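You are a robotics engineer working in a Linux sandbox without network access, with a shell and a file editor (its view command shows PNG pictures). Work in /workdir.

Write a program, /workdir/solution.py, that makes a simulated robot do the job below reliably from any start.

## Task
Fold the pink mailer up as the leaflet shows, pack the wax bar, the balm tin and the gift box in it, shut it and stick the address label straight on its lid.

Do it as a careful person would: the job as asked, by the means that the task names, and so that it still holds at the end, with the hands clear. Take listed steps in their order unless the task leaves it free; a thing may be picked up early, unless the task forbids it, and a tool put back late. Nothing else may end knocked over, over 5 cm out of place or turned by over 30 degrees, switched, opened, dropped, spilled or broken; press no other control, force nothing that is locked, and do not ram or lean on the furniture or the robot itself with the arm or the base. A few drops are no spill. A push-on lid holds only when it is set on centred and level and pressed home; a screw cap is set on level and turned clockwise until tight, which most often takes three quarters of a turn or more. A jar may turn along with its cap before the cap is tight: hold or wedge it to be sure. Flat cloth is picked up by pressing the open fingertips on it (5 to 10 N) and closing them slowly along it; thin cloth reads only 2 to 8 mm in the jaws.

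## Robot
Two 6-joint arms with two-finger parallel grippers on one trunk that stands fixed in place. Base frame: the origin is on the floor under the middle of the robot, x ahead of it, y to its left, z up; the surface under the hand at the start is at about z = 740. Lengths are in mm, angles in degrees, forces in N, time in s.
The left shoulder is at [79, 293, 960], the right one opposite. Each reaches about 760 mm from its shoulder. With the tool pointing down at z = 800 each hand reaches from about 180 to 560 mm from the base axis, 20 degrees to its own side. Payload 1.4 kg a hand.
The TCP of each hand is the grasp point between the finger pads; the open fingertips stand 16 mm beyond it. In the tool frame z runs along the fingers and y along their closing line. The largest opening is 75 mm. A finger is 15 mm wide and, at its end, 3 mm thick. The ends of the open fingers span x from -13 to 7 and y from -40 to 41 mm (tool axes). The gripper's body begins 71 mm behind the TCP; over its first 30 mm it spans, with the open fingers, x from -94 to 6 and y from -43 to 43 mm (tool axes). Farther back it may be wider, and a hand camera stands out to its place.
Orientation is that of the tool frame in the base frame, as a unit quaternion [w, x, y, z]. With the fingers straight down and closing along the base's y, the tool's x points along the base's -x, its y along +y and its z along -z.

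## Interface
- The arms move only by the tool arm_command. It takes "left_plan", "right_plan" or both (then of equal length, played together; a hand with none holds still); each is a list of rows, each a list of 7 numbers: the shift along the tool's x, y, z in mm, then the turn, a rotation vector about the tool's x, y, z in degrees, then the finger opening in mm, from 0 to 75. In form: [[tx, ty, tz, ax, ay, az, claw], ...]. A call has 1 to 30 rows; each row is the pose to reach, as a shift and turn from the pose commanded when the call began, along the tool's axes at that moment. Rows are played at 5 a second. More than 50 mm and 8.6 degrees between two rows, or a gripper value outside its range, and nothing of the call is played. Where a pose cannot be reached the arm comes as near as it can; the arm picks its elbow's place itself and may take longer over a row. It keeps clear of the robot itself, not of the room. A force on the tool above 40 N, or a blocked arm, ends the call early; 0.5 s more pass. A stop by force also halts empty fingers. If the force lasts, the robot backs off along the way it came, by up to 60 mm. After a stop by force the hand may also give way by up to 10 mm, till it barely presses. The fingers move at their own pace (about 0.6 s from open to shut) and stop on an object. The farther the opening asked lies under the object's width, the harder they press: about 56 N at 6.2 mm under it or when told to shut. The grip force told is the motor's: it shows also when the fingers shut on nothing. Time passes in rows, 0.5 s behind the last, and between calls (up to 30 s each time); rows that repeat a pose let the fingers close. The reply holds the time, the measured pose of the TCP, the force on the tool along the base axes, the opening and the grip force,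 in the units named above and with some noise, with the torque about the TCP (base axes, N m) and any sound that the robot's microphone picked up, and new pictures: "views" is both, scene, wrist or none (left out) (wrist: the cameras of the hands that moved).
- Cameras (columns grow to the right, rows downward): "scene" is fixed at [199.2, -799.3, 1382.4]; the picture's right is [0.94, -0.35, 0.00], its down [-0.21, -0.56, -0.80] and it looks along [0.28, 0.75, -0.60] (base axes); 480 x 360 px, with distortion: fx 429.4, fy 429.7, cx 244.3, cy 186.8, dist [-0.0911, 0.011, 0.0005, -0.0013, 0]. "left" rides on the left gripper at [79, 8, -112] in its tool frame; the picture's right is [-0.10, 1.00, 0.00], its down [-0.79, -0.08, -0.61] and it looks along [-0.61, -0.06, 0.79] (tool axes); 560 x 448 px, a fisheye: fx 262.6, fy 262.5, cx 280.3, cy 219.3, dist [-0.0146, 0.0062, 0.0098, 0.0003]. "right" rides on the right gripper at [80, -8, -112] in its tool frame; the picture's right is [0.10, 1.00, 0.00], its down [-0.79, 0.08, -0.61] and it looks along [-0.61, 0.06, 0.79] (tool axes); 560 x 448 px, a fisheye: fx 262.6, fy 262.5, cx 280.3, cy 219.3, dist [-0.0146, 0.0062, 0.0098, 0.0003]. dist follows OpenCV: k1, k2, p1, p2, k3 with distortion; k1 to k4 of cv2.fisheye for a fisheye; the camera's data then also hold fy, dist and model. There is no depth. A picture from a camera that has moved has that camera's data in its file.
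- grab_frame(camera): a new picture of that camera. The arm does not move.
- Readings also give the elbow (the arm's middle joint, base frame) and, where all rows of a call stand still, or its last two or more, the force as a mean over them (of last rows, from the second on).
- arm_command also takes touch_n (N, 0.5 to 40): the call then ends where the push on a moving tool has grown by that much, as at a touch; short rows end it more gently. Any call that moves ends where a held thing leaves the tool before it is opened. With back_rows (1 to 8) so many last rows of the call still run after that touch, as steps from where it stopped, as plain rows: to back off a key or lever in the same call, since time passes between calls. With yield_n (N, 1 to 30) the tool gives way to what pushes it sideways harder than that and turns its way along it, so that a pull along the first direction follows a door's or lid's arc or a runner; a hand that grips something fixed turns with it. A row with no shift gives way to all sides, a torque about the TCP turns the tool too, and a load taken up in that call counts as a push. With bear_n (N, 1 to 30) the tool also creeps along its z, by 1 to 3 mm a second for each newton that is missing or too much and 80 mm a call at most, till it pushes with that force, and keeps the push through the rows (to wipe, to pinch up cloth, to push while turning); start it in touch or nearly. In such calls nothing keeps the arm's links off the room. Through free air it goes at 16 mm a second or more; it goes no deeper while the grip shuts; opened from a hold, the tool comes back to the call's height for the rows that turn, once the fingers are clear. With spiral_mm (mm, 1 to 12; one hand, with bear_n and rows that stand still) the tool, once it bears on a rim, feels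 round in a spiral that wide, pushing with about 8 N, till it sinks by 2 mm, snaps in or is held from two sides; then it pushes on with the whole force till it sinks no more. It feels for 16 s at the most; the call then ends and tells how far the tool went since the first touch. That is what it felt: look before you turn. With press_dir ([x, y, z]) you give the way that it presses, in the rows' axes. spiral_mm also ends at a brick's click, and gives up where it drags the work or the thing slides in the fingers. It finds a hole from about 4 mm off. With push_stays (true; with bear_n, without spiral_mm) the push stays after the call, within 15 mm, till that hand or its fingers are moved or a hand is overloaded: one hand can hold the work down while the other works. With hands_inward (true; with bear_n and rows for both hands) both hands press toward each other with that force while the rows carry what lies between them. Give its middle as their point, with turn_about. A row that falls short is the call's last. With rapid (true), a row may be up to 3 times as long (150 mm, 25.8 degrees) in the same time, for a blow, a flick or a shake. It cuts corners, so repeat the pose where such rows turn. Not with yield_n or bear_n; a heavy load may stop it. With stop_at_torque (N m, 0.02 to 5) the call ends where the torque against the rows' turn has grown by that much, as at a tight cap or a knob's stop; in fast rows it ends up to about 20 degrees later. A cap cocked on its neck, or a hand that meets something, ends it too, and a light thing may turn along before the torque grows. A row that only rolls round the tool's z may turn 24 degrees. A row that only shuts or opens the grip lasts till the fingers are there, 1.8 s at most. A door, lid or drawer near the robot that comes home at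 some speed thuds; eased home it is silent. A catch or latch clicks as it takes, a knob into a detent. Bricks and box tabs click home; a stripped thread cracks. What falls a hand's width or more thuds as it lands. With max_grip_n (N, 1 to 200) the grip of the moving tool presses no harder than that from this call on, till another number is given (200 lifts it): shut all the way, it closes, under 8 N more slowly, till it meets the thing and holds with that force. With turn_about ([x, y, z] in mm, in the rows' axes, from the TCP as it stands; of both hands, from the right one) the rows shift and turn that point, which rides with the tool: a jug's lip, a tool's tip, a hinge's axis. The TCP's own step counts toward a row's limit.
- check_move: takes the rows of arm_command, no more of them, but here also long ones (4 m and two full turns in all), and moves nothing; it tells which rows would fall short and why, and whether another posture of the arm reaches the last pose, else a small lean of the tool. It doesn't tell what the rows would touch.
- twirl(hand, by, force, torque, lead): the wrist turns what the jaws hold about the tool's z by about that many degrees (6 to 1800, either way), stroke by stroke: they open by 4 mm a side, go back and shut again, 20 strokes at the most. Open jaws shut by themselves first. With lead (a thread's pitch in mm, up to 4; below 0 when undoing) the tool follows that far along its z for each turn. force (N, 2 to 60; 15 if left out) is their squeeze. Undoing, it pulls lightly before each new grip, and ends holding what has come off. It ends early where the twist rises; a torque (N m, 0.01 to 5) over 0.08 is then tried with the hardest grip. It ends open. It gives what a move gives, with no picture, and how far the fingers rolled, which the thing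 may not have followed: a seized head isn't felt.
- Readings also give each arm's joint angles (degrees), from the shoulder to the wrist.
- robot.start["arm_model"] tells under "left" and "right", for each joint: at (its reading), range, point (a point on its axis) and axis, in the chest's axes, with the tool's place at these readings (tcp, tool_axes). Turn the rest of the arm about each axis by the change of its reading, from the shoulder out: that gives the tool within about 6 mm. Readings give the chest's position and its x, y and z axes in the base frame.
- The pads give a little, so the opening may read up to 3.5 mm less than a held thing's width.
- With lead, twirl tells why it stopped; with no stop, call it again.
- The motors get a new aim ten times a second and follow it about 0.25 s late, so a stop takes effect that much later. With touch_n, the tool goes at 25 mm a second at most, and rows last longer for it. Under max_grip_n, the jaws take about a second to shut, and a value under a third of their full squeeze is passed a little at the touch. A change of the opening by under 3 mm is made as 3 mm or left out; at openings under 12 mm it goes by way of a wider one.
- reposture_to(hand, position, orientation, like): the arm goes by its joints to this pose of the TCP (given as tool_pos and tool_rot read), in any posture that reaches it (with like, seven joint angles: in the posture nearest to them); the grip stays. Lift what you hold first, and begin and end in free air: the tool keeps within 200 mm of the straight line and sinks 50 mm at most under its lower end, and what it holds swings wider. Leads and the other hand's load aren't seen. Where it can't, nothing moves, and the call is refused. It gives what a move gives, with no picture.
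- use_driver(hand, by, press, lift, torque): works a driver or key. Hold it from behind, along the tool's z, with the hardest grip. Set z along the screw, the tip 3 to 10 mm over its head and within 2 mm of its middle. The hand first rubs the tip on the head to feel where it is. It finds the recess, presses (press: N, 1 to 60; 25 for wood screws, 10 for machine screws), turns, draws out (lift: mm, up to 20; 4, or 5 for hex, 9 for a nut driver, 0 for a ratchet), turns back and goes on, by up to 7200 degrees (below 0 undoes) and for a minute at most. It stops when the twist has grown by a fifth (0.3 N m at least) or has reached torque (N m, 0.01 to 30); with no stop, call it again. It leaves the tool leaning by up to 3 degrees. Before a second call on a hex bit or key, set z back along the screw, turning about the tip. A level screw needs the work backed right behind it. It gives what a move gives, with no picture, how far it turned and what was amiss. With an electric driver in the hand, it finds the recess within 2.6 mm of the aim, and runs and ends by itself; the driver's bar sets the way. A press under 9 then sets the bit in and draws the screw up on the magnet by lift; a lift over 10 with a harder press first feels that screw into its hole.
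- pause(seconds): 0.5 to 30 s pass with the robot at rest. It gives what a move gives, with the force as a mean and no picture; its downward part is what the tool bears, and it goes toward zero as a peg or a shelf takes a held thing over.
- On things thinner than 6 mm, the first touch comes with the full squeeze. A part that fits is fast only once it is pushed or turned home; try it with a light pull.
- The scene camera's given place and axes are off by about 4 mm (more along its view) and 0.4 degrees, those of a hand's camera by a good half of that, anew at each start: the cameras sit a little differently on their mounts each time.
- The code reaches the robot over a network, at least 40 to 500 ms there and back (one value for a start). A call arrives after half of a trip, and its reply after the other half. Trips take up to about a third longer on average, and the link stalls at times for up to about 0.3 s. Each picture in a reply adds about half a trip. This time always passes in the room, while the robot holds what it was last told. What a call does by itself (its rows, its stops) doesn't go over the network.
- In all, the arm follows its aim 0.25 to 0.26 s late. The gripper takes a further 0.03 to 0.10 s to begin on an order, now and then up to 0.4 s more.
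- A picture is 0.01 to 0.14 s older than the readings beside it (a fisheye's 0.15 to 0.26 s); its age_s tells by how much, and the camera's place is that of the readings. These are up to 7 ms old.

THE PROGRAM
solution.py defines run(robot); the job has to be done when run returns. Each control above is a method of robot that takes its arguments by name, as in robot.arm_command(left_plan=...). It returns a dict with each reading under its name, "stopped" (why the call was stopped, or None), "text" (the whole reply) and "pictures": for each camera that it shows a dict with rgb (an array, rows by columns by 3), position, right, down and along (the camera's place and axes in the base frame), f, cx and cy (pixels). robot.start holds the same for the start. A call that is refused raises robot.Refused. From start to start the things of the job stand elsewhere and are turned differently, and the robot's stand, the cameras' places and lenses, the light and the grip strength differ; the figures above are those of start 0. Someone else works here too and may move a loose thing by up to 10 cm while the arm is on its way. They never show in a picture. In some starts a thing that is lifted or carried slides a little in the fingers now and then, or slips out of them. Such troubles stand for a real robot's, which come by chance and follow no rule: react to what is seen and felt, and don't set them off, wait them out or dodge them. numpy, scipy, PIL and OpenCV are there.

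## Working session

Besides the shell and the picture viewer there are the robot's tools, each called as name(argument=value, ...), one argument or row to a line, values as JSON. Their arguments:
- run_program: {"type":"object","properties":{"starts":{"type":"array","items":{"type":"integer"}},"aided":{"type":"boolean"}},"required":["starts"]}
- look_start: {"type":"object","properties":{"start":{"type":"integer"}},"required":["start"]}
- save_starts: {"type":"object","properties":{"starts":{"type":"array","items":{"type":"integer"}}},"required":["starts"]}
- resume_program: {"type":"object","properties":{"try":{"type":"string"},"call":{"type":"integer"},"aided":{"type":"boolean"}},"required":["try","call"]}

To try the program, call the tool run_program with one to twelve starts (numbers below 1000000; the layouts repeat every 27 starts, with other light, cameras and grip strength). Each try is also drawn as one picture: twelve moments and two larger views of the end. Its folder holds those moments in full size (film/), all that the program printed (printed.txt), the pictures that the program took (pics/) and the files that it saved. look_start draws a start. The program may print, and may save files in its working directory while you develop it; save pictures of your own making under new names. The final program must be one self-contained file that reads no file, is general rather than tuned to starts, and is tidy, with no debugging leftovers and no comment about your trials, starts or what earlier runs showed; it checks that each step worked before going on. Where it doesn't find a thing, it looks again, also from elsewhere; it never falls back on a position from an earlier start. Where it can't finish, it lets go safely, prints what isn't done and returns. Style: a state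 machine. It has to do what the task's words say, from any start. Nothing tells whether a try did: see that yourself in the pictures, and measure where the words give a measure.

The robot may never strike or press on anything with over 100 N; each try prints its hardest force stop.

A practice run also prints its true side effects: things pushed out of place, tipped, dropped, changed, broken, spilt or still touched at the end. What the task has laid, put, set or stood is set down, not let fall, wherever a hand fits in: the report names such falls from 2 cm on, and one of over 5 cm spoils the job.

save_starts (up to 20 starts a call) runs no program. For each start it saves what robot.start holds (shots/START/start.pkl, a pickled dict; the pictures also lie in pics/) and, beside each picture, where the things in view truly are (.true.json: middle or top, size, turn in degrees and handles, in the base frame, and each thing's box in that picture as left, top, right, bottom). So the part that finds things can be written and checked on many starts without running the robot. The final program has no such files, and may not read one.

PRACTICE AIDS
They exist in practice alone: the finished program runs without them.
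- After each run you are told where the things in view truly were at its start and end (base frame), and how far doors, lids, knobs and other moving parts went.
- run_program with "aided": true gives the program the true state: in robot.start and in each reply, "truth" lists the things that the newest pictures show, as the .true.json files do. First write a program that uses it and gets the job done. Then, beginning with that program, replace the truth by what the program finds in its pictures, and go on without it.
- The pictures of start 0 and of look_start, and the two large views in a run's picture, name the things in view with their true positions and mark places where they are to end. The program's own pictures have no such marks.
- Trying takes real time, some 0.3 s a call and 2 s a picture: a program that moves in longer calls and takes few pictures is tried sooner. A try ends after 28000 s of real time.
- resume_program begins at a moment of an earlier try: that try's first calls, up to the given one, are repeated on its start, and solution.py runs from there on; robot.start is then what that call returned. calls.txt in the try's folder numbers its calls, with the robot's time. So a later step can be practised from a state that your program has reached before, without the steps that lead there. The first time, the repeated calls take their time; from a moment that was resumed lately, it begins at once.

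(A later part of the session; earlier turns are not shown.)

run_program(
  starts=[0,5,8,17],
  aided=true,
)

```text
start 0: the program ran to its end; ended at 358 s after 153 calls; force stops 0; side effects: none; picture: runs/054_start0/film.png
truly, at the start (base frame, mm): pink mailer middle [362.0, -96.0, 741.0], turned -73.0 degrees; wax bar middle [435.0, 245.0, 753.0], turned -79.0 degrees; pink mailer inside top [366.0, -95.0, 743.0], turned -73.0 degrees; balm tin middle [350.0, 224.0, 753.0], turned -68.0 degrees; gift box middle [521.0, 266.0, 753.0], turned -72.0 degrees; address label middle [431.0, -420.0, 815.0], turned -54.0 degrees; pink mailer left inner wall middle [303.0, 92.0, 741.0], turned to 0.0 degrees (shut 90.0, open 0.0); order tray middle [435.0, 245.0, 744.0], turned -76.0 degrees; pink mailer left wall top middle [313.0, 58.0, 741.0], turned to 0.0 degrees (shut 90.0, open 0.0); pink mailer front wall middle [277.0, -123.0, 741.0], turned to 0.0 degrees (shut 90.0, open 0.0); pink mailer left back ear middle [411.0, 40.0, 741.0], turned to 0.0 degrees (shut 90.0, open 0.0); pink mailer left outer wall middle [324.0, 24.0, 741.0], turned to -0.0 degrees (shut 90.0, open 0.0); pink mailer right front ear middle [313.0, -232.0, 741.0], turned to -0.0 degrees (shut 90.0, open 0.0); pink mailer right outer wall middle [400.0, -216.0, 741.0], turned to -0.0 degrees (shut 90.0, open 0.0); pink mailer left lid wing middle [499.0, 58.0, 741.0], turned to 0.0 degrees (shut 90.0, open 0.0); pink mailer right wall top middle [410.0, -251.0, 741.0], turned to 0.0 degrees (shut 90.0, open 0.0)
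truly, at the end (base frame, mm): pink mailer middle [452.0, -86.0, 741.0], turned -83.0 degrees; wax bar middle [435.0, 245.0, 753.0], turned -79.0 degrees; pink mailer inside top [456.0, -85.0, 743.0], turned -83.0 degrees; balm tin middle [350.0, 224.0, 753.0], turned -68.0 degrees; gift box middle [521.0, 266.0, 753.0], turned -72.0 degrees; address label middle [431.0, -420.0, 815.0], turned -54.0 degrees; pink mailer left back ear middle [526.0, 39.0, 742.0], turned to 0.5 degrees (shut 90.0, open 0.0); pink mailer left outer wall middle [438.0, 39.0, 742.0], turned to 0.4 degrees (shut 90.0, open 0.0); pink mailer left wall top middle [433.0, 75.0, 742.0], turned to 0.1 degrees (shut 90.0, open 0.0); pink mailer left front ear middle [372.0, 21.0, 771.0], turned to -0.6 degrees (shut 90.0, open 0.0); pink mailer left inner wall middle [429.0, 110.0, 742.0], turned to -0.0 degrees (shut 90.0, open 0.0); pink mailer back wall middle [540.0, -76.0, 741.0], turned to -0.0 degrees (shut 90.0, open 0.0); pink mailer left lid wing middle [615.0, 40.0, 742.0], turned to 0.4 degrees (shut 90.0, open 0.0); pink mailer front wall middle [385.0, -93.0, 772.0], turned to 71.3 degrees (shut 90.0, open 0.0); pink mailer right front ear middle [420.0, -183.0, 779.0], turned to 82.3 degrees (shut 90.0, open 0.0); pink mailer right wall top middle [470.0, -247.0, 742.0], turned to 1.2 degrees (shut 90.0, open 0.0)
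truly, parts that move: pink mailer left inner wall turns from 90 (shut) to 0 (open) degrees: 0 at the start, 0 to 0 on the way, -0 at the end; pink mailer left wall top turns from 90 (shut) to 0 (open) degrees: 0 at the start, 0 to 0.1 on the way, 0.1 at the end; pink mailer front wall turns from 90 (shut) to 0 (open) degrees: 0 at the start, 0 to 142.1 on the way, 71.3 at the end; pink mailer left back ear turns from 90 (shut) to 0 (open) degrees: 0 at the start, 0 to 0.5 on the way, 0.5 at the end; pink mailer left outer wall turns from 90 (shut) to 0 (open) degrees: -0 at the start, -0 to 0.5 on the way, 0.4 at the end; pink mailer right front ear turns from 90 (shut) to 0 (open) degrees: -0 at the start, -14.8 to 141.7 on the way, 82.3 at the end; pink mailer right outer wall turns from 90 (shut) to 0 (open) degrees: -0 at the start, -0 to -0 on the way, -0 at the end; pink mailer left lid wing turns from 90 (shut) to 0 (open) degrees: 0 at the start, 0 to 0.4 on the way, 0.4 at the end

start 5: the program ran to its end; ended at 631 s after 264 calls; force stops 1, the hardest at 40 N; side effects: none; picture: runs/054_start5/film.png
truly, at the start (base frame, mm): pink mailer middle [426.0, -121.0, 741.0], turned -109.0 degrees; wax bar middle [521.0, 218.0, 753.0], turned -119.0 degrees; pink mailer inside top [430.0, -123.0, 743.0], turned -109.0 degrees; balm tin middle [442.0, 256.0, 753.0], turned -108.0 degrees; gift box middle [601.0, 180.0, 753.0], turned -112.0 degrees; address label middle [473.0, -466.0, 815.0], turned -75.0 degrees; label feeder middle [510.0, -456.0, 777.0], turned -75.0 degrees; pink mailer right inner wall middle [363.0, -308.0, 741.0], turned to 0.0 degrees (shut 90.0, open 0.0); pink mailer right wall top middle [375.0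, -275.0, 741.0], turned to 0.0 degrees (shut 90.0, open 0.0); pink mailer right outer wall middle [386.0, -241.0, 741.0], turned to -0.0 degrees (shut 90.0, open 0.0); pink mailer right back ear middle [473.0, -258.0, 741.0], turned to 0.0 degrees (shut 90.0, open 0.0); pink mailer right front ear middle [306.0, -203.0, 741.0], turned to -0.0 degrees (shut 90.0, open 0.0); orange t-shirt middle [661.0, -669.0, 770.0], its own corners (two of the hem, then the upper outer ends) [[673.0, -701.0, 749.0], [679.0, -675.0, 741.0], [748.0, -611.0, 741.0], [562.0, -696.0, 742.0]], the middle of its top edge [645.0, -626.0, 742.0], 22% lying open; pink mailer right lid wing middle [560.0, -278.0, 741.0], turned to 0.0 degrees (shut 90.0, open 0.0); order tray middle [521.0, 218.0, 744.0], turned -116.0 degrees
truly, at the end (base frame, mm): pink mailer middle [474.0, 2.0, 768.0], turned -93.0 degrees; wax bar middle [521.0, 218.0, 753.0], turned -119.0 degrees; balm tin middle [442.0, 256.0, 753.0], turned -108.0 degrees; gift box middle [601.0, 180.0, 753.0], turned -112.0 degrees; address label middle [473.0, -466.0, 815.0], turned -75.0 degrees; pink mailer left front ear middle [463.0, 96.0, 817.0], turned to 82.0 degrees (shut 90.0, open 0.0); pink mailer right front ear middle [453.0, -90.0, 817.0], turned to 82.7 degrees (shut 90.0, open 0.0); pink mailer front wall middle [435.0, 4.0, 826.0], turned to 80.1 degrees (shut 90.0, open 0.0); pink mailer left inner wall middle [513.0, 107.0, 829.0], turned to 65.7 degrees (shut 90.0, open 0.0); pink mailer left wall top middle [507.0, 137.0, 814.0], turned to 40.1 degrees (shut 90.0, open 0.0); pink mailer left outer wall middle [492.0, 116.0, 790.0], turned to 49.0 degrees (shut 90.0, open 0.0); pink mailer right outer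 wall middle [472.0, -122.0, 777.0], turned to 18.3 degrees (shut 90.0, open 0.0); pink mailer right wall top middle [476.0, -157.0, 787.0], turned to 0.3 degrees (shut 90.0, open 0.0); pink mailer right inner wall middle [480.0, -190.0, 797.0], turned to 0.4 degrees (shut 90.0, open 0.0); pink mailer left back ear middle [556.0, 94.0, 770.0], turned to 75.3 degrees (shut 90.0, open 0.0); pink mailer right back ear middle [546.0, -99.0, 769.0], turned to 72.5 degrees (shut 90.0, open 0.0)
truly, parts that move: pink mailer right inner wall turns from 90 (shut) to 0 (open) degrees: 0 at the start, -0.9 to 4 on the way, 0.4 at the end; pink mailer right wall top turns from 90 (shut) to 0 (open) degrees: 0 at the start, -0.8 to 5.2 on the way, 0.3 at the end; pink mailer right outer wall turns from 90 (shut) to 0 (open) degrees: -0 at the start, -0 to 53.1 on the way, 18.3 at the end; pink mailer right back ear turns from 90 (shut) to 0 (open) degrees: 0 at the start, 0 to 142.8 on the way, 72.5 at the end; pink mailer right front ear turns from 90 (shut) to 0 (open) degrees: -0 at the start, -16.4 to 141.9 on the way, 82.7 at the end; pink mailer right lid wing turns from 90 (shut) to 0 (open) degrees: 0 at the start, 0 to 0 on the way, 0 at the end; pink mailer left front ear turns from 90 (shut) to 0 (open) degrees: -0 at the start, -16.4 to 141 on the way, 82 at the end; pink mailer left inner wall turns from 90 (shut) to 0 (open) degrees: 0 at the start, 0 to 114 on the way, 65.7 at the end

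start 8: the program ran to its end; ended at 886 s after 382 calls; force stops 0; side effects: none; picture: runs/054_start8/film.png
truly, at the start (base frame, mm): pink mailer middle [363.0, 31.0, 741.0], turned -66.0 degrees; wax bar middle [401.0, 344.0, 753.0], turned -106.0 degrees; pink mailer inside top [366.0, 33.0, 743.0], turned -66.0 degrees; balm tin middle [315.0, 364.0, 753.0], turned -95.0 degrees; gift box middle [486.0, 325.0, 753.0], turned -99.0 degrees; address label middle [377.0, -346.0, 815.0], turned -80.0 degrees; pink mailer front wall middle [282.0, -5.0, 741.0], turned to 0.0 degrees (shut 90.0, open 0.0); pink mailer right front ear middle [331.0, -110.0, 741.0], turned to -0.0 degrees (shut 90.0, open 0.0); pink mailer left inner wall middle [281.0, 211.0, 741.0], turned to 0.0 degrees (shut 90.0, open 0.0); pink mailer left wall top middle [296.0, 179.0, 741.0], turned to 0.0 degrees (shut 90.0, open 0.0); pink mailer right outer wall middle [415.0, -83.0, 741.0], turned to -0.0 degrees (shut 90.0, open 0.0); pink mailer left outer wall middle [310.0, 146.0, 741.0], turned to -0.0 degrees (shut 90.0, open 0.0); pink mailer left front ear middle [235.0, 100.0, 741.0], turned to -0.0 degrees (shut 90.0, open 0.0); pink mailer left back ear middle [395.0, 172.0, 741.0], turned to 0.0 degrees (shut 90.0, open 0.0); pink mailer right wall top middle [430.0, -116.0, 741.0], turned to 0.0 degrees (shut 90.0, open 0.0); order tray middle [401.0, 344.0, 744.0], turned -103.0 degrees
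truly, at the end (base frame, mm): pink mailer middle [412.0, -19.0, 741.0], turned -85.0 degrees; wax bar middle [401.0, 344.0, 753.0], turned -106.0 degrees; pink mailer inside top [416.0, -19.0, 743.0], turned -85.0 degrees; balm tin middle [315.0, 364.0, 753.0], turned -95.0 degrees; gift box middle [486.0, 325.0, 753.0], turned -99.0 degrees; address label middle [377.0, -346.0, 815.0], turned -80.0 degrees; pink mailer left wall top middle [405.0, 70.0, 807.0], turned to 87.4 degrees (shut 90.0, open 0.0); pink mailer right lid wing middle [486.0, -120.0, 861.0], turned to -0.6 degrees (shut 90.0, open 0.0); pink mailer lid middle [477.0, -14.0, 861.0], turned to -0.6 degrees (shut 90.0, open 0.0); pink mailer left front ear middle [374.0, 68.0, 772.0], turned to 89.5 degrees (shut 90.0, open 0.0); pink mailer left outer wall middle [404.0, 74.0, 774.0], turned to 89.6 degrees (shut 90.0, open 0.0); pink mailer left inner wall middle [405.0, 67.0, 775.0], turned to 91.9 degrees (shut 90.0, open 0.0); pink mailer right front ear middle [389.0, -115.0, 772.0], turned to 82.4 degrees (shut 90.0, open 0.0); pink mailer left lid wing middle [468.0, 92.0, 861.0], turned to 0.0 degrees (shut 90.0, open 0.0); pink mailer right back ear middle [459.0, -120.0, 774.0], turned to 54.9 degrees (shut 90.0, open 0.0); pink mailer left back ear middle [438.0, 73.0, 774.0], turned to 89.5 degrees (shut 90.0, open 0.0)
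truly, parts that move: pink mailer front wall turns from 90 (shut) to 0 (open) degrees: 0 at the start, 0 to 145.2 on the way, 91.2 at the end; pink mailer right front ear turns from 90 (shut) to 0 (open) degrees: -0 at the start, -24 to 141.8 on the way, 82.4 at the end; pink mailer left inner wall turns from 90 (shut) to 0 (open) degrees: 0 at the start, 0 to 113.8 on the way, 91.9 at the end; pink mailer left wall top turns from 90 (shut) to 0 (open) degrees: 0 at the start, 0 to 88.5 on the way, 87.4 at the end; pink mailer right outer wall turns from 90 (shut) to 0 (open) degrees: -0 at the start, -0 to 90.8 on the way, 10 at the end; pink mailer left outer wall turns from 90 (shut) to 0 (open) degrees: -0 at the start, -0 to 90.4 on the way, 89.6 at the end; pink mailer left front ear turns from 90 (shut) to 0 (open) degrees: -0 at the start, -24 to 142.3 on the way, 89.5 at the end; pink mailer left back ear turns from 90 (shut) to 0 (open) degrees: 0 at the start, 0 to 129.2 on the way, 89.5 at the end

start 17: the program ran to its end; ended at 277 s after 119 calls; force stops 0; side effects: none; picture: runs/054_start17/film.png
truly, at the start (base frame, mm): pink mailer middle [418.0, 46.0, 741.0], turned -76.0 degrees; wax bar middle [534.0, 371.0, 753.0], turned -95.0 degrees; pink mailer inside top [421.0, 47.0, 743.0], turned -76.0 degrees; balm tin middle [446.0, 373.0, 753.0], turned -84.0 degrees; gift box middle [622.0, 368.0, 753.0], turned -88.0 degrees; address label middle [515.0, -244.0, 815.0], turned -120.0 degrees; label feeder middle [548.0, -263.0, 777.0], turned -120.0 degrees; pink mailer right inner wall middle [464.0, -146.0, 741.0], turned to 0.0 degrees (shut 90.0, open 0.0); pink mailer right front ear middle [359.0,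 -87.0, 741.0], turned to -0.0 degrees (shut 90.0, open 0.0); pink mailer right wall top middle [456.0, -112.0, 741.0], turned to 0.0 degrees (shut 90.0, open 0.0); orange t-shirt middle [661.0, -469.0, 770.0], its own corners (two of the hem, then the upper outer ends) [[673.0, -501.0, 749.0], [679.0, -475.0, 741.0], [748.0, -411.0, 741.0], [562.0, -496.0, 742.0]], the middle of its top edge [645.0, -426.0, 742.0], 22% lying open; pink mailer right outer wall middle [447.0, -77.0, 741.0], turned to -0.0 degrees (shut 90.0, open 0.0); order tray middle [534.0, 371.0, 744.0], turned -92.0 degrees; pink mailer left inner wall middle [371.0, 237.0, 741.0], turned to 0.0 degrees (shut 90.0, open 0.0)
truly, at the end (base frame, mm): pink mailer middle [414.0, 44.0, 742.0], turned -85.0 degrees; wax bar middle [534.0, 371.0, 753.0], turned -95.0 degrees; pink mailer inside top [418.0, 44.0, 743.0], turned -85.0 degrees; balm tin middle [446.0, 373.0, 753.0], turned -84.0 degrees; gift box middle [622.0, 368.0, 753.0], turned -88.0 degrees; address label middle [515.0, -244.0, 815.0], turned -120.0 degrees; pink mailer left back ear middle [493.0, 165.0, 742.0], turned to 0.0 degrees (shut 90.0, open 0.0); pink mailer left outer wall middle [404.0, 169.0, 742.0], turned to 0.0 degrees (shut 90.0, open 0.0); pink mailer left wall top middle [402.0, 205.0, 742.0], turned to 0.1 degrees (shut 90.0, open 0.0); pink mailer left front ear middle [337.0, 153.0, 770.0], turned to -7.5 degrees (shut 90.0, open 0.0); pink mailer left inner wall middle [399.0, 240.0, 742.0], turned to -0.0 degrees (shut 90.0, open 0.0); pink mailer back wall middle [503.0, 51.0, 741.0], turned to -0.0 degrees (shut 90.0, open 0.0); pink mailer front wall middle [349.0, 39.0, 772.0], turned to 73.8 degrees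 (shut 90.0, open 0.0); pink mailer left lid wing middle [582.0, 163.0, 742.0], turned to 0.0 degrees (shut 90.0, open 0.0); pink mailer right front ear middle [381.0, -53.0, 778.0], turned to 82.2 degrees (shut 90.0, open 0.0); pink mailer right wall top middle [427.0, -118.0, 742.0], turned to 0.1 degrees (shut 90.0, open 0.0)
truly, parts that move: pink mailer right inner wall turns from 90 (shut) to 0 (open) degrees: 0 at the start, 0 to 0 on the way, -0 at the end; pink mailer right front ear turns from 90 (shut) to 0 (open) degrees: -0 at the start, -20.9 to 140.9 on the way, 82.2 at the end; pink mailer right wall top turns from 90 (shut) to 0 (open) degrees: 0 at the start, 0 to 0.1 on the way, 0.1 at the end; pink mailer right outer wall turns from 90 (shut) to 0 (open) degrees: -0 at the start, -0 to -0 on the way, 0 at the end; pink mailer left inner wall turns from 90 (shut) to 0 (open) degrees: 0 at the start, 0 to 0 on the way, -0 at the end; pink mailer front wall turns from 90 (shut) to 0 (open) degrees: 0 at the start, 0 to 144.1 on the way, 73.8 at the end; pink mailer right back ear turns from 90 (shut) to 0 (open) degrees: 0 at the start, 0 to 0 on the way, 0 at the end; pink mailer left front ear turns from 90 (shut) to 0 (open) degrees: -0 at the start, -20.9 to -0 on the way, -7.5 at the end
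```

```bash
cd /workdir && ls && wc -l src/* && for s in 0 5 8 17; do echo "== $s"; grep -n -E '^(!!|==|STATE|state)' runs/054_start$s/log.txt | cut -c1-200 | head -50; done
```

```text
dev
exp
pics
runs
shots
solution.py
src
start0
v
    98 src/10_geom.py
   114 src/15_view.py
   189 src/20_arm.py
   188 src/30_mailer.py
    96 src/35_room.py
   180 src/37_track.py
    98 src/38_wares.py
   176 src/40_motion.py
    72 src/45_plan.py
   139 src/50_job.py
   296 src/60_fold.py
    86 src/70_pack.py
   146 src/80_close.py
    80 src/85_label.py
   291 src/90_states.py
  2249 total
== 0
3:== mark finding_the_other_things 44 t 69.7
8:== mark placing_the_blank 48 t 81.4
15:== mark raising_the_front_wall 74 t 145.8
23:!! Trouble while raising the front wall: the front stands at 1 degrees.
25:== mark raising_the_front_wall 92 t 186.5
32:== mark folding_the_right_ears 105 t 222.2
43:!! Trouble while folding the right ears: the right back ear stands at 0 degrees.
45:== mark folding_the_right_ears 127 t 285.2
52:!! Trouble while folding the right ears: the right back ear stands at 0 degrees.
54:== mark folding_the_right_ears 139 t 316.7
61:!! Trouble while folding the right ears: the right back ear stands at 0 degrees.
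62:!! Not done: folding the right ears, and the steps after it.
63:== mark None 153 t 358.1
64:== mark end 153 t 358.1
== 5
3:== mark finding_the_other_things 44 t 80.3
8:== mark placing_the_blank 48 t 94.0
14:== mark raising_the_front_wall 70 t 154.6
22:== mark folding_the_right_ears 88 t 199.0
33:== mark lifting_the_back_wall 108 t 263.8
38:== mark folding_the_left_ears 117 t 287.2
47:== mark raising_the_left_side 133 t 343.4
56:== mark changing_hands 146 t 381.1
61:== mark raising_the_right_side 156 t 405.1
68:== mark standing_the_walls_upright 166 t 437.6
78:== mark rolling_the_left_wall 188 t 491.3
92:!! Trouble while rolling the left wall: the arm was stopped: stopped in row 2 (left hand): the force on the tool passed its limit at 40 N (the readings are from after the stop); the commanded pose 
97:!! Trouble while rolling the left wall: the arm was stopped: out of reach.
104:== mark rolling_the_left_wall 229 t 563.9
142:!! Trouble while rolling the left wall: the arm was stopped: stopped in row 3 (left hand): the arm was blocked; the commanded pose is now the measured one.
143:!! Not done: rolling the left wall, and the steps after it.
152:== mark None 264 t 631.0
153:== mark end 264 t 631.0
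== 8
3:== mark finding_the_other_things 44 t 71.0
8:== mark placing_the_blank 48 t 84.5
16:!! Trouble while placing the blank: the blank does not come along.
18:== mark placing_the_blank 82 t 171.0
26:!! Trouble while placing the blank: the blank does not come along.
28:== mark placing_the_blank 113 t 241.3
30:== mark raising_the_front_wall 115 t 241.3
38:== mark folding_the_right_ears 135 t 289.2
49:== mark lifting_the_back_wall 155 t 352.8
54:== mark folding_the_left_ears 164 t 375.9
63:== mark raising_the_left_side 180 t 430.1
72:== mark changing_hands 193 t 470.5
76:== mark raising_the_right_side 203 t 496.7
83:!! Trouble while raising the right side: the right outer stands at 15 degrees.
85:== mark raising_the_right_side 216 t 533.6
92:== mark standing_the_walls_upright 226 t 564.9
102:== mark rolling_the_left_wall 248 t 619.0
110:== mark rolling_the_right_wall 270 t 667.6
123:!! Trouble while rolling the right wall: the tabs of the right wall do not click home.
125:== mark rolling_the_right_wall 307 t 730.5
138:!! Trouble while rolling the right wall: the tabs of the right wall do not click home.
140:== mark rolling_the_right_wall 344 t 804.9
153:!! Trouble while rolling the right wall: the tabs of the right wall do not click home.
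154:!! Not done: rolling the right wall, and the steps after it.
155:== mark None 382 t 885.6
156:== mark end 382 t 885.6
== 17
3:== mark finding_the_other_things 44 t 77.5
8:== mark placing_the_blank 48 t 90.3
14:== mark raising_the_front_wall 70 t 149.2
22:!! Trouble while raising the front wall: the front stands at 1 degrees.
24:== mark raising_the_front_wall 88 t 191.6
31:== mark folding_the_right_ears 103 t 231.7
38:!! Trouble while folding the right ears: there is no room for the right hand.
40:== mark folding_the_right_ears 113 t 262.1
43:!! Trouble while folding the right ears: there is no room for the right hand.
45:== mark folding_the_right_ears 115 t 262.1
48:!! Trouble while folding the right ears: there is no room for the right hand.
49:!! Not done: folding the right ears, and the steps after it.
50:== mark None 119 t 276.8
51:== mark end 119 t 276.8
```

```bash
cd /workdir && cat src/30_mailer.py src/35_room.py
```

```text
# ---------------------------------------------------------------- the mailer
# Its frame lies on the table under the middle of its floor: x runs from the
# front wall to the lid, y to the left. Outlines are those of the flat blank.

CARD = 3.0
HALF_DEPTH, HALF_WIDTH, WALL = 56.5, 93.3, 65.0
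LID_DEPTH, LID_HALF_WIDTH, EAR_AT, SIDE_FLAP = 109.1, 81.8, 90.0, 133.9
SIDES = {1: "left", -1: "right"}


def _panels():
    """name -> (parent, point on the crease, crease axis, outline)."""
    def whole(half):
        return half + [(x, -y) for x, y in half[::-1]]

    rim = HALF_DEPTH + WALL
    lip = rim + LID_DEPTH
    table = {
        "floor": (None, (0, 0), Z, whole([(-HALF_DEPTH, HALF_WIDTH), (HALF_DEPTH, HALF_WIDTH)])),
        "front": ("floor", (-HALF_DEPTH, 0), Y,
                  whole([(-111, 2.5), (-114, 8), (-rim, 10.5), (-rim, EAR_AT), (-HALF_DEPTH, EAR_AT)])),
        "back": ("floor", (HALF_DEPTH, 0), -Y, whole([(HALF_DEPTH, EAR_AT), (rim, EAR_AT)])),
        "lid": ("back", (rim, 0), -Y, whole([(rim, LID_HALF_WIDTH), (lip, LID_HALF_WIDTH)])),
        "tuck": ("lid", (lip, 0), -Y, whole([(lip, 77.4), (270, 77.1), (279, 74.3), (286, 67), (289, 58)])),
    }
    ear = [(58.8, EAR_AT), (59.1, 137.9), (62.6, 141.7), (102.9, 141.7), (117.1, 117), (119.3, EAR_AT)]
    wing = [(123.6, LID_HALF_WIDTH), (124.8, 89), (128.8, 100), (137.3, 112.3), (150.3, 124.6),
            (169.8, 137.5), (204.1, 137.5), (223.7, LID_HALF_WIDTH)]
    for side, name in SIDES.items():
        for part, parent, outline in [
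            ("front ear", "front", [(-x, y) for x, y in ear[::-1]]),
            ("back ear", "back", ear),
            ("wing", "lid", wing),
            ("outer", "floor", [(-57.8, HALF_WIDTH), (-57.8, 158.3), (57.8, 158.3), (57.8, HALF_WIDTH)]),
            ("top", name + " outer", [(-54, 158.3), (-53.8, 165.2), (53.8, 165.2), (54, 158.3)]),
            ("inner", name + " top", [(-53.8, 165.2), (-50.9, 227.2), (50.9, 227.2), (53.8, 165.2)]),
        ]:
            table[f"{name} {part}"] = (parent, (0, side * outline[0][1]), side * X,
                                       [(x, side * y) for x, y in outline][::side])
    return {name: (parent, np.r_[point, CARD / 2], axis, np.array([(x, y, CARD / 2) for x, y in outline]))
            for name, (parent, point, axis, outline) in table.items()}


PANELS = _panels()


def inside(outline, points):
    """Which points lie within a flat outline."""
    x, y = points[..., 0], points[..., 1]
    result = np.zeros(x.shape, bool)
    for a, b in zip(outline, np.roll(outline, 1, 0)):
        if a[1] != b[1]:
            result ^= ((a[1] > y) != (b[1] > y)) & (x < a[0] + (y - a[1]) * (b[0] - a[0]) / (b[1] - a[1]))
    return result


def edge_samples(outline, spacing=4.0):
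    """Points along a clockwise outline, each with its tangent and outward direction."""
    rows = []
    for a, b in zip(outline, np.roll(outline, -1, 0)):
        length, along = np.linalg.norm(b - a), unit(b - a)
        count = int(max(length - 3, 0) / spacing)
        rows += [(a + along * (length / 2 + (i - (count - 1) / 2) * spacing), along, np.cross(Z, along))
                 for i in range(count)]
    return np.array(rows)


def _blank_edge():
    samples = np.vstack([edge_samples(panel[3]) for panel in PANELS.values()])
    for gap in (2, 6):
        beyond = samples[:, 0] + gap * samples[:, 2]
        samples = samples[~np.any([inside(panel[3], beyond) for panel in PANELS.values()], 0)]
    samples[:, 0, 2] = CARD
    return samples


BLANK_EDGE = _blank_edge()


def placed(frame, samples):
    """Edge samples carried to a pose: points, tangents, outward directions."""
    turned = samples @ frame[:3, :3].T
    return turned[:, 0] + frame[:3, 3], turned[:, 1], turned[:, 2]


def panel_poses(frame, angles):
    poses = {"floor": frame}
    for name, (parent, point, axis, _) in PANELS.items():
        if parent:
            poses[name] = poses[parent] @ turn(axis, angles.get(name, 0.0), point)
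    return poses


def pink_mask(view):
    red, _, blue = np.moveaxis(view.rgb, -1, 0)
    return (cv2.GaussianBlur(view.pink, (0, 0), 0.8) > 0.065) & (red > blue) & (blue > 0.5 * red) & (red > 85)


def find_blank(views):
    """Rough pose of the flat blank, and the share of it that was seen."""
    return find_flat([(view, np.where(pink_mask(view), 1.0, -1.0 * (view.light > 85))) for view in views],
                     [([panel[3] for panel in PANELS.values()], 1)], TABLE_Z, range(-180, 180, 3))


def pink_edges(view, points, along, outward, reach):
    """Where pink ends near each edge point: pixels, normals and which were found."""
    pixels, normals = edge_normals(view, points, along, outward)
    line = across(pixels, normals, reach)
    light = sample(view.light, line, 0)
    not_the_hand = light[:, 10:] > 0.55 * light[:, :-10]
    offset, height = strongest(fall(sample(view.pink, line)) * not_the_hand * (light[:, :-10] > 60))
    return pixels + normals * offset[:, None], normals, height > 0.055


def camera_over_blank(view, blank):
    """The camera's pose in the flat blank's frame, with a root of its information."""
    for reach in (36, 24, 12, 5, 3):
        points, along, outward = placed(blank, BLANK_EDGE)
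        pixels, normals, found = pink_edges(view, points, along, outward, reach)
        local = apply(inverse(view.pose), points[found])

        def misses(six):
            return ((view.lens(apply(inverse(nudge(six)), local)) - pixels[found]) * normals[found]).sum(1)

        six, information = settle(misses, np.zeros(6), 0, [4, 4, 4, 1.5, 1.5, 1.5], reach / 5)
        view.pose = view.pose @ nudge(six)
    if np.sum(np.abs(misses(six)) < 0.7) < 90:
        return None
    covariance = np.linalg.inv(information) + np.diag([0.4] * 3 + [0.1] * 3)**2
    return inverse(blank) @ view.pose, np.linalg.cholesky(np.linalg.inv(covariance)).T


def finger_edges(opening):
    """Edge samples of the fingers' outer sides, as the hand's camera sees them."""
    rows = [((5.8, 0, 15.2), Y, Z)] * 4 * int(opening < 2)
    for z in np.r_[11:-11:-3, -17:-43:-3]:
        y, slope = (5.28 - 0.18 * z, -0.18) if z > -13 else (2.3 - 0.42 * z, -0.42)
        rows += [((5.8, side * (y + opening / 2), z), (0, side * slope, 1), side * Y) for side in SIDES]
    return np.array(rows, float).transpose(1, 0, 2)


def mount_from_fingers(arm, views):
    """Shift of a hand's camera on its mount, from where the fingers show."""
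    x = mean = np.array([0, 0, 0, -2.07])        # the last is the overlap of shut fingers

    def edges(view, x):
        view.pose = pose(x[:3]) @ arm.mount
        return finger_edges(view.opening if view.opening > 2 else min(x[3], 0))

    def misses(x):
        parts = []
        for view, pixels, normals, found in seen:
            points = edges(view, x)[0]
            parts.append(((view.project(points) - pixels) * normals).sum(1)[found])
        return np.hstack(parts)

    for reach in (12, 8, 4, 3):
        seen = []
        for view in views:
            pixels, normals = edge_normals(view, *edges(view, x))
            offset, height = strongest(-fall(sample(view.light, across(pixels, normals, reach))))
            seen.append((view, pixels + normals * offset[:, None], normals, height > 35))
        x = settle(misses, x, mean, [2.5, 2.5, 2.5, 0.4], reach / 6)[0]
    return x[:3]


def calibrate_arms(arms, sights, mounts, blank):
    """Set the arms' errors from camera poses over the blank; gives its pose and the misfit."""
    size = len(Arm.ERROR_MEAN)

    def misses(x):
        frame = blank @ shift(x[-3], x[-2]) @ turn(Z, x[-1])
        parts = []
        for arm, errors in zip(arms, x[:-3].reshape(-1, size)):
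            arm.errors = errors
            parts.append((errors[15:18] - mounts[arm]) / 0.5)
        for view, camera, root in sights:
            expected = view.arm.true_pose(view.q, view.slack) @ view.arm.true_mount
            parts.append(root @ difference(frame @ camera, expected))
        return np.hstack(parts)

    mean = np.r_[Arm.ERROR_MEAN, Arm.ERROR_MEAN, 0, 0, 0]
    spread = np.r_[Arm.ERROR_SPREAD, Arm.ERROR_SPREAD, 50, 50, 20]
    x = settle(misses, mean, mean, spread, 1000, 2)[0]
    x = settle(misses, x, mean, spread, 4, 2)[0]
    return blank @ shift(x[-3], x[-2]) @ turn(Z, x[-1]), np.sqrt(np.mean(misses(x)**2))


# ---------------------------------------------------------------- keeping clear

class Solid:
    """A convex body: the planes of its faces, and points along its edges."""

    def __init__(self, corners, spacing=6.0):
        hull = ConvexHull(np.asarray(corners, float))
        self.corners = hull.points[hull.vertices]
        self.planes = np.unique(hull.equations.round(5), axis=0)
        on = np.abs(self.corners @ self.planes[:, :3].T + self.planes[:, 3]) < 0.02
        self.points = np.vstack([np.linspace(a, b, 2 + int(np.linalg.norm(b - a) / spacing))
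                                 for (a, on_a), (b, on_b) in itertools.combinations(zip(self.corners, on), 2)
                                 if np.sum(on_a & on_b) > 1])
        self.middle = (self.corners.min(0) + self.corners.max(0)) / 2
        self.radius = np.linalg.norm(self.corners - self.middle, axis=1).max()

    def depth(self, points):
        """About how far points lie outside; below zero they are inside."""
        return (points @ self.planes[:, :3].T + self.planes[:, 3]).max(-1)


def block(xs, ys, zs, spacing=8.0):
    return Solid(list(itertools.product(xs, ys, zs)), spacing)


def rod(a, b, radius):
    axis = unit(np.subtract(b, a))
    u = unit(np.cross(axis, Y if abs(axis[1]) < 0.9 else X))
    return Solid([np.add(end, radius * (cos(t) * u + sin(t) * np.cross(axis, u)))
                  for end in (a, b) for t in range(0, 360, 36)], 15.0)


def gap(first, second, enough=30.0):
    """Smallest distance between two sets of placed solids, and the names of the nearest two."""
    best, names = (enough, None, None), list(second)
    middles = np.reshape([apply(at, solid.middle) for solid, at in second.values()], (-1, 3))
    radii = [solid.radius for solid, _ in second.values()]
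    for name, (a, at_a) in first.items():
        back = inverse(at_a)
        for i in np.flatnonzero(a.depth(apply(back, middles)) - radii < best[0]):
            b, b_in_a = second[names[i]][0], back @ second[names[i]][1]
            distance = min(a.depth(apply(b_in_a, b.points)).min(), b.depth(apply(inverse(b_in_a), a.points)).min())
            if distance < best[0]:
                best = (distance, name, names[i])
    return best


def _finger(side, *sections):
    return Solid([(x, side * y, z) for z, far, thick in sections for x in (far, 7) for y in (0, thick)], 4.0)


FINGER_ENDS = {side: _finger(side, (15.5, -6, 2.6), (-13, -30, 7.6)) for side in SIDES}
FINGER_ROOTS = {side: _finger(side, (-13, -30, 7.6), (-41, -60, 19.5), (-53, -75, 24.6), (-68, -75, 24.6))
                for side in SIDES}
HAND_BODY = {
    "knuckles": block((-92, -70), (-43, 43), (-68, -52)),
    "plate": block((-94, 10), (-43, 43), (-85, -68)),
    "motor": rod((-44, 0, -85), (-44, 0, -195), 30),
    "camera": Solid([(x, y, z) for x, low, high, half in [(-20, -135, -115, 10), (70, -135, -100, 20), (97, -135, -108, 20)]
                     for y in (-half, half) for z in (low, high)], 8.0),
}
WRIST_LINK = rod((0, 0, -105), (0, 0, 0), 32)
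WRIST_MOTOR = rod((0, 0, 0), (0, 0, 88), 30)
FOREARM = rod((0, 0, -252), (0, 0, 0), 30)
PLATFORM = {"platform": (block((-100, 158), (-420, 420), (795, 852), 20.0), pose())}
TABLE = {"table": (block((-500, 1500), (-1500, 1500), (0, TABLE_Z), 5000.0), pose())}
BOARDS = {name: Solid(np.vstack([panel[3] - CARD / 2 * Z, panel[3] + CARD / 2 * Z])) for name, panel in PANELS.items()}
ELBOW_ROOM = {side: Solid([(x, side * y, z) for x, y, z in [        # what a hand needs to raise a side flap
    (-70, 100, 0), (-70, 235, 0), (30, 238, 0), (60, 227, 0), (60, 100, 0), (-70, 272, 30),
    (-100, 100, 82), (-100, 314, 82), (20, 314, 82), (90, 245, 82), (90, 100, 82)]], 12.0) for side in SIDES}
EAR_ROOM = Solid([(x, y, z) for x in (30, 118) for y, z in ((-100, 0), (-155, 0), (-192, 30), (-228, 82), (-100, 82))], 12.0)


def pointing(at, direction):
    across = unit(np.cross(direction, (0.01, 0.02, 1)))
    return pose(at, np.transpose([across, np.cross(unit(direction), across), unit(direction)]))


def arm_solids(arm, tool, opening):
    solids = {name: (solid, tool) for name, solid in HAND_BODY.items()}
    solids["camera"] = HAND_BODY["camera"], tool @ shift(y=8 * arm.side)
    for side in SIDES:
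        finger = tool @ shift(y=side * opening / 2)
        solids[f"tip {side}"], solids[f"finger {side}"] = (FINGER_ENDS[side], finger), (FINGER_ROOTS[side], finger)
    solids.update({name: (solid, tool @ at) for name, (solid, at) in arm.held.items()})
    _, elbow, bend, wrist = arm.chain(arm.angles(tool))[1]
    solids["wrist"] = WRIST_LINK, pointing(wrist, wrist - bend)
    solids["wrist motor"] = WRIST_MOTOR, pointing(wrist, np.cross(wrist - bend, np.cross(Z, wrist - arm.base)))
    solids["forearm"] = FOREARM, pointing(bend, bend - elbow)
    return solids


def mailer_solids(frame, angles):
    return {name: (BOARDS[name], at) for name, at in panel_poses(frame, angles).items()}
```

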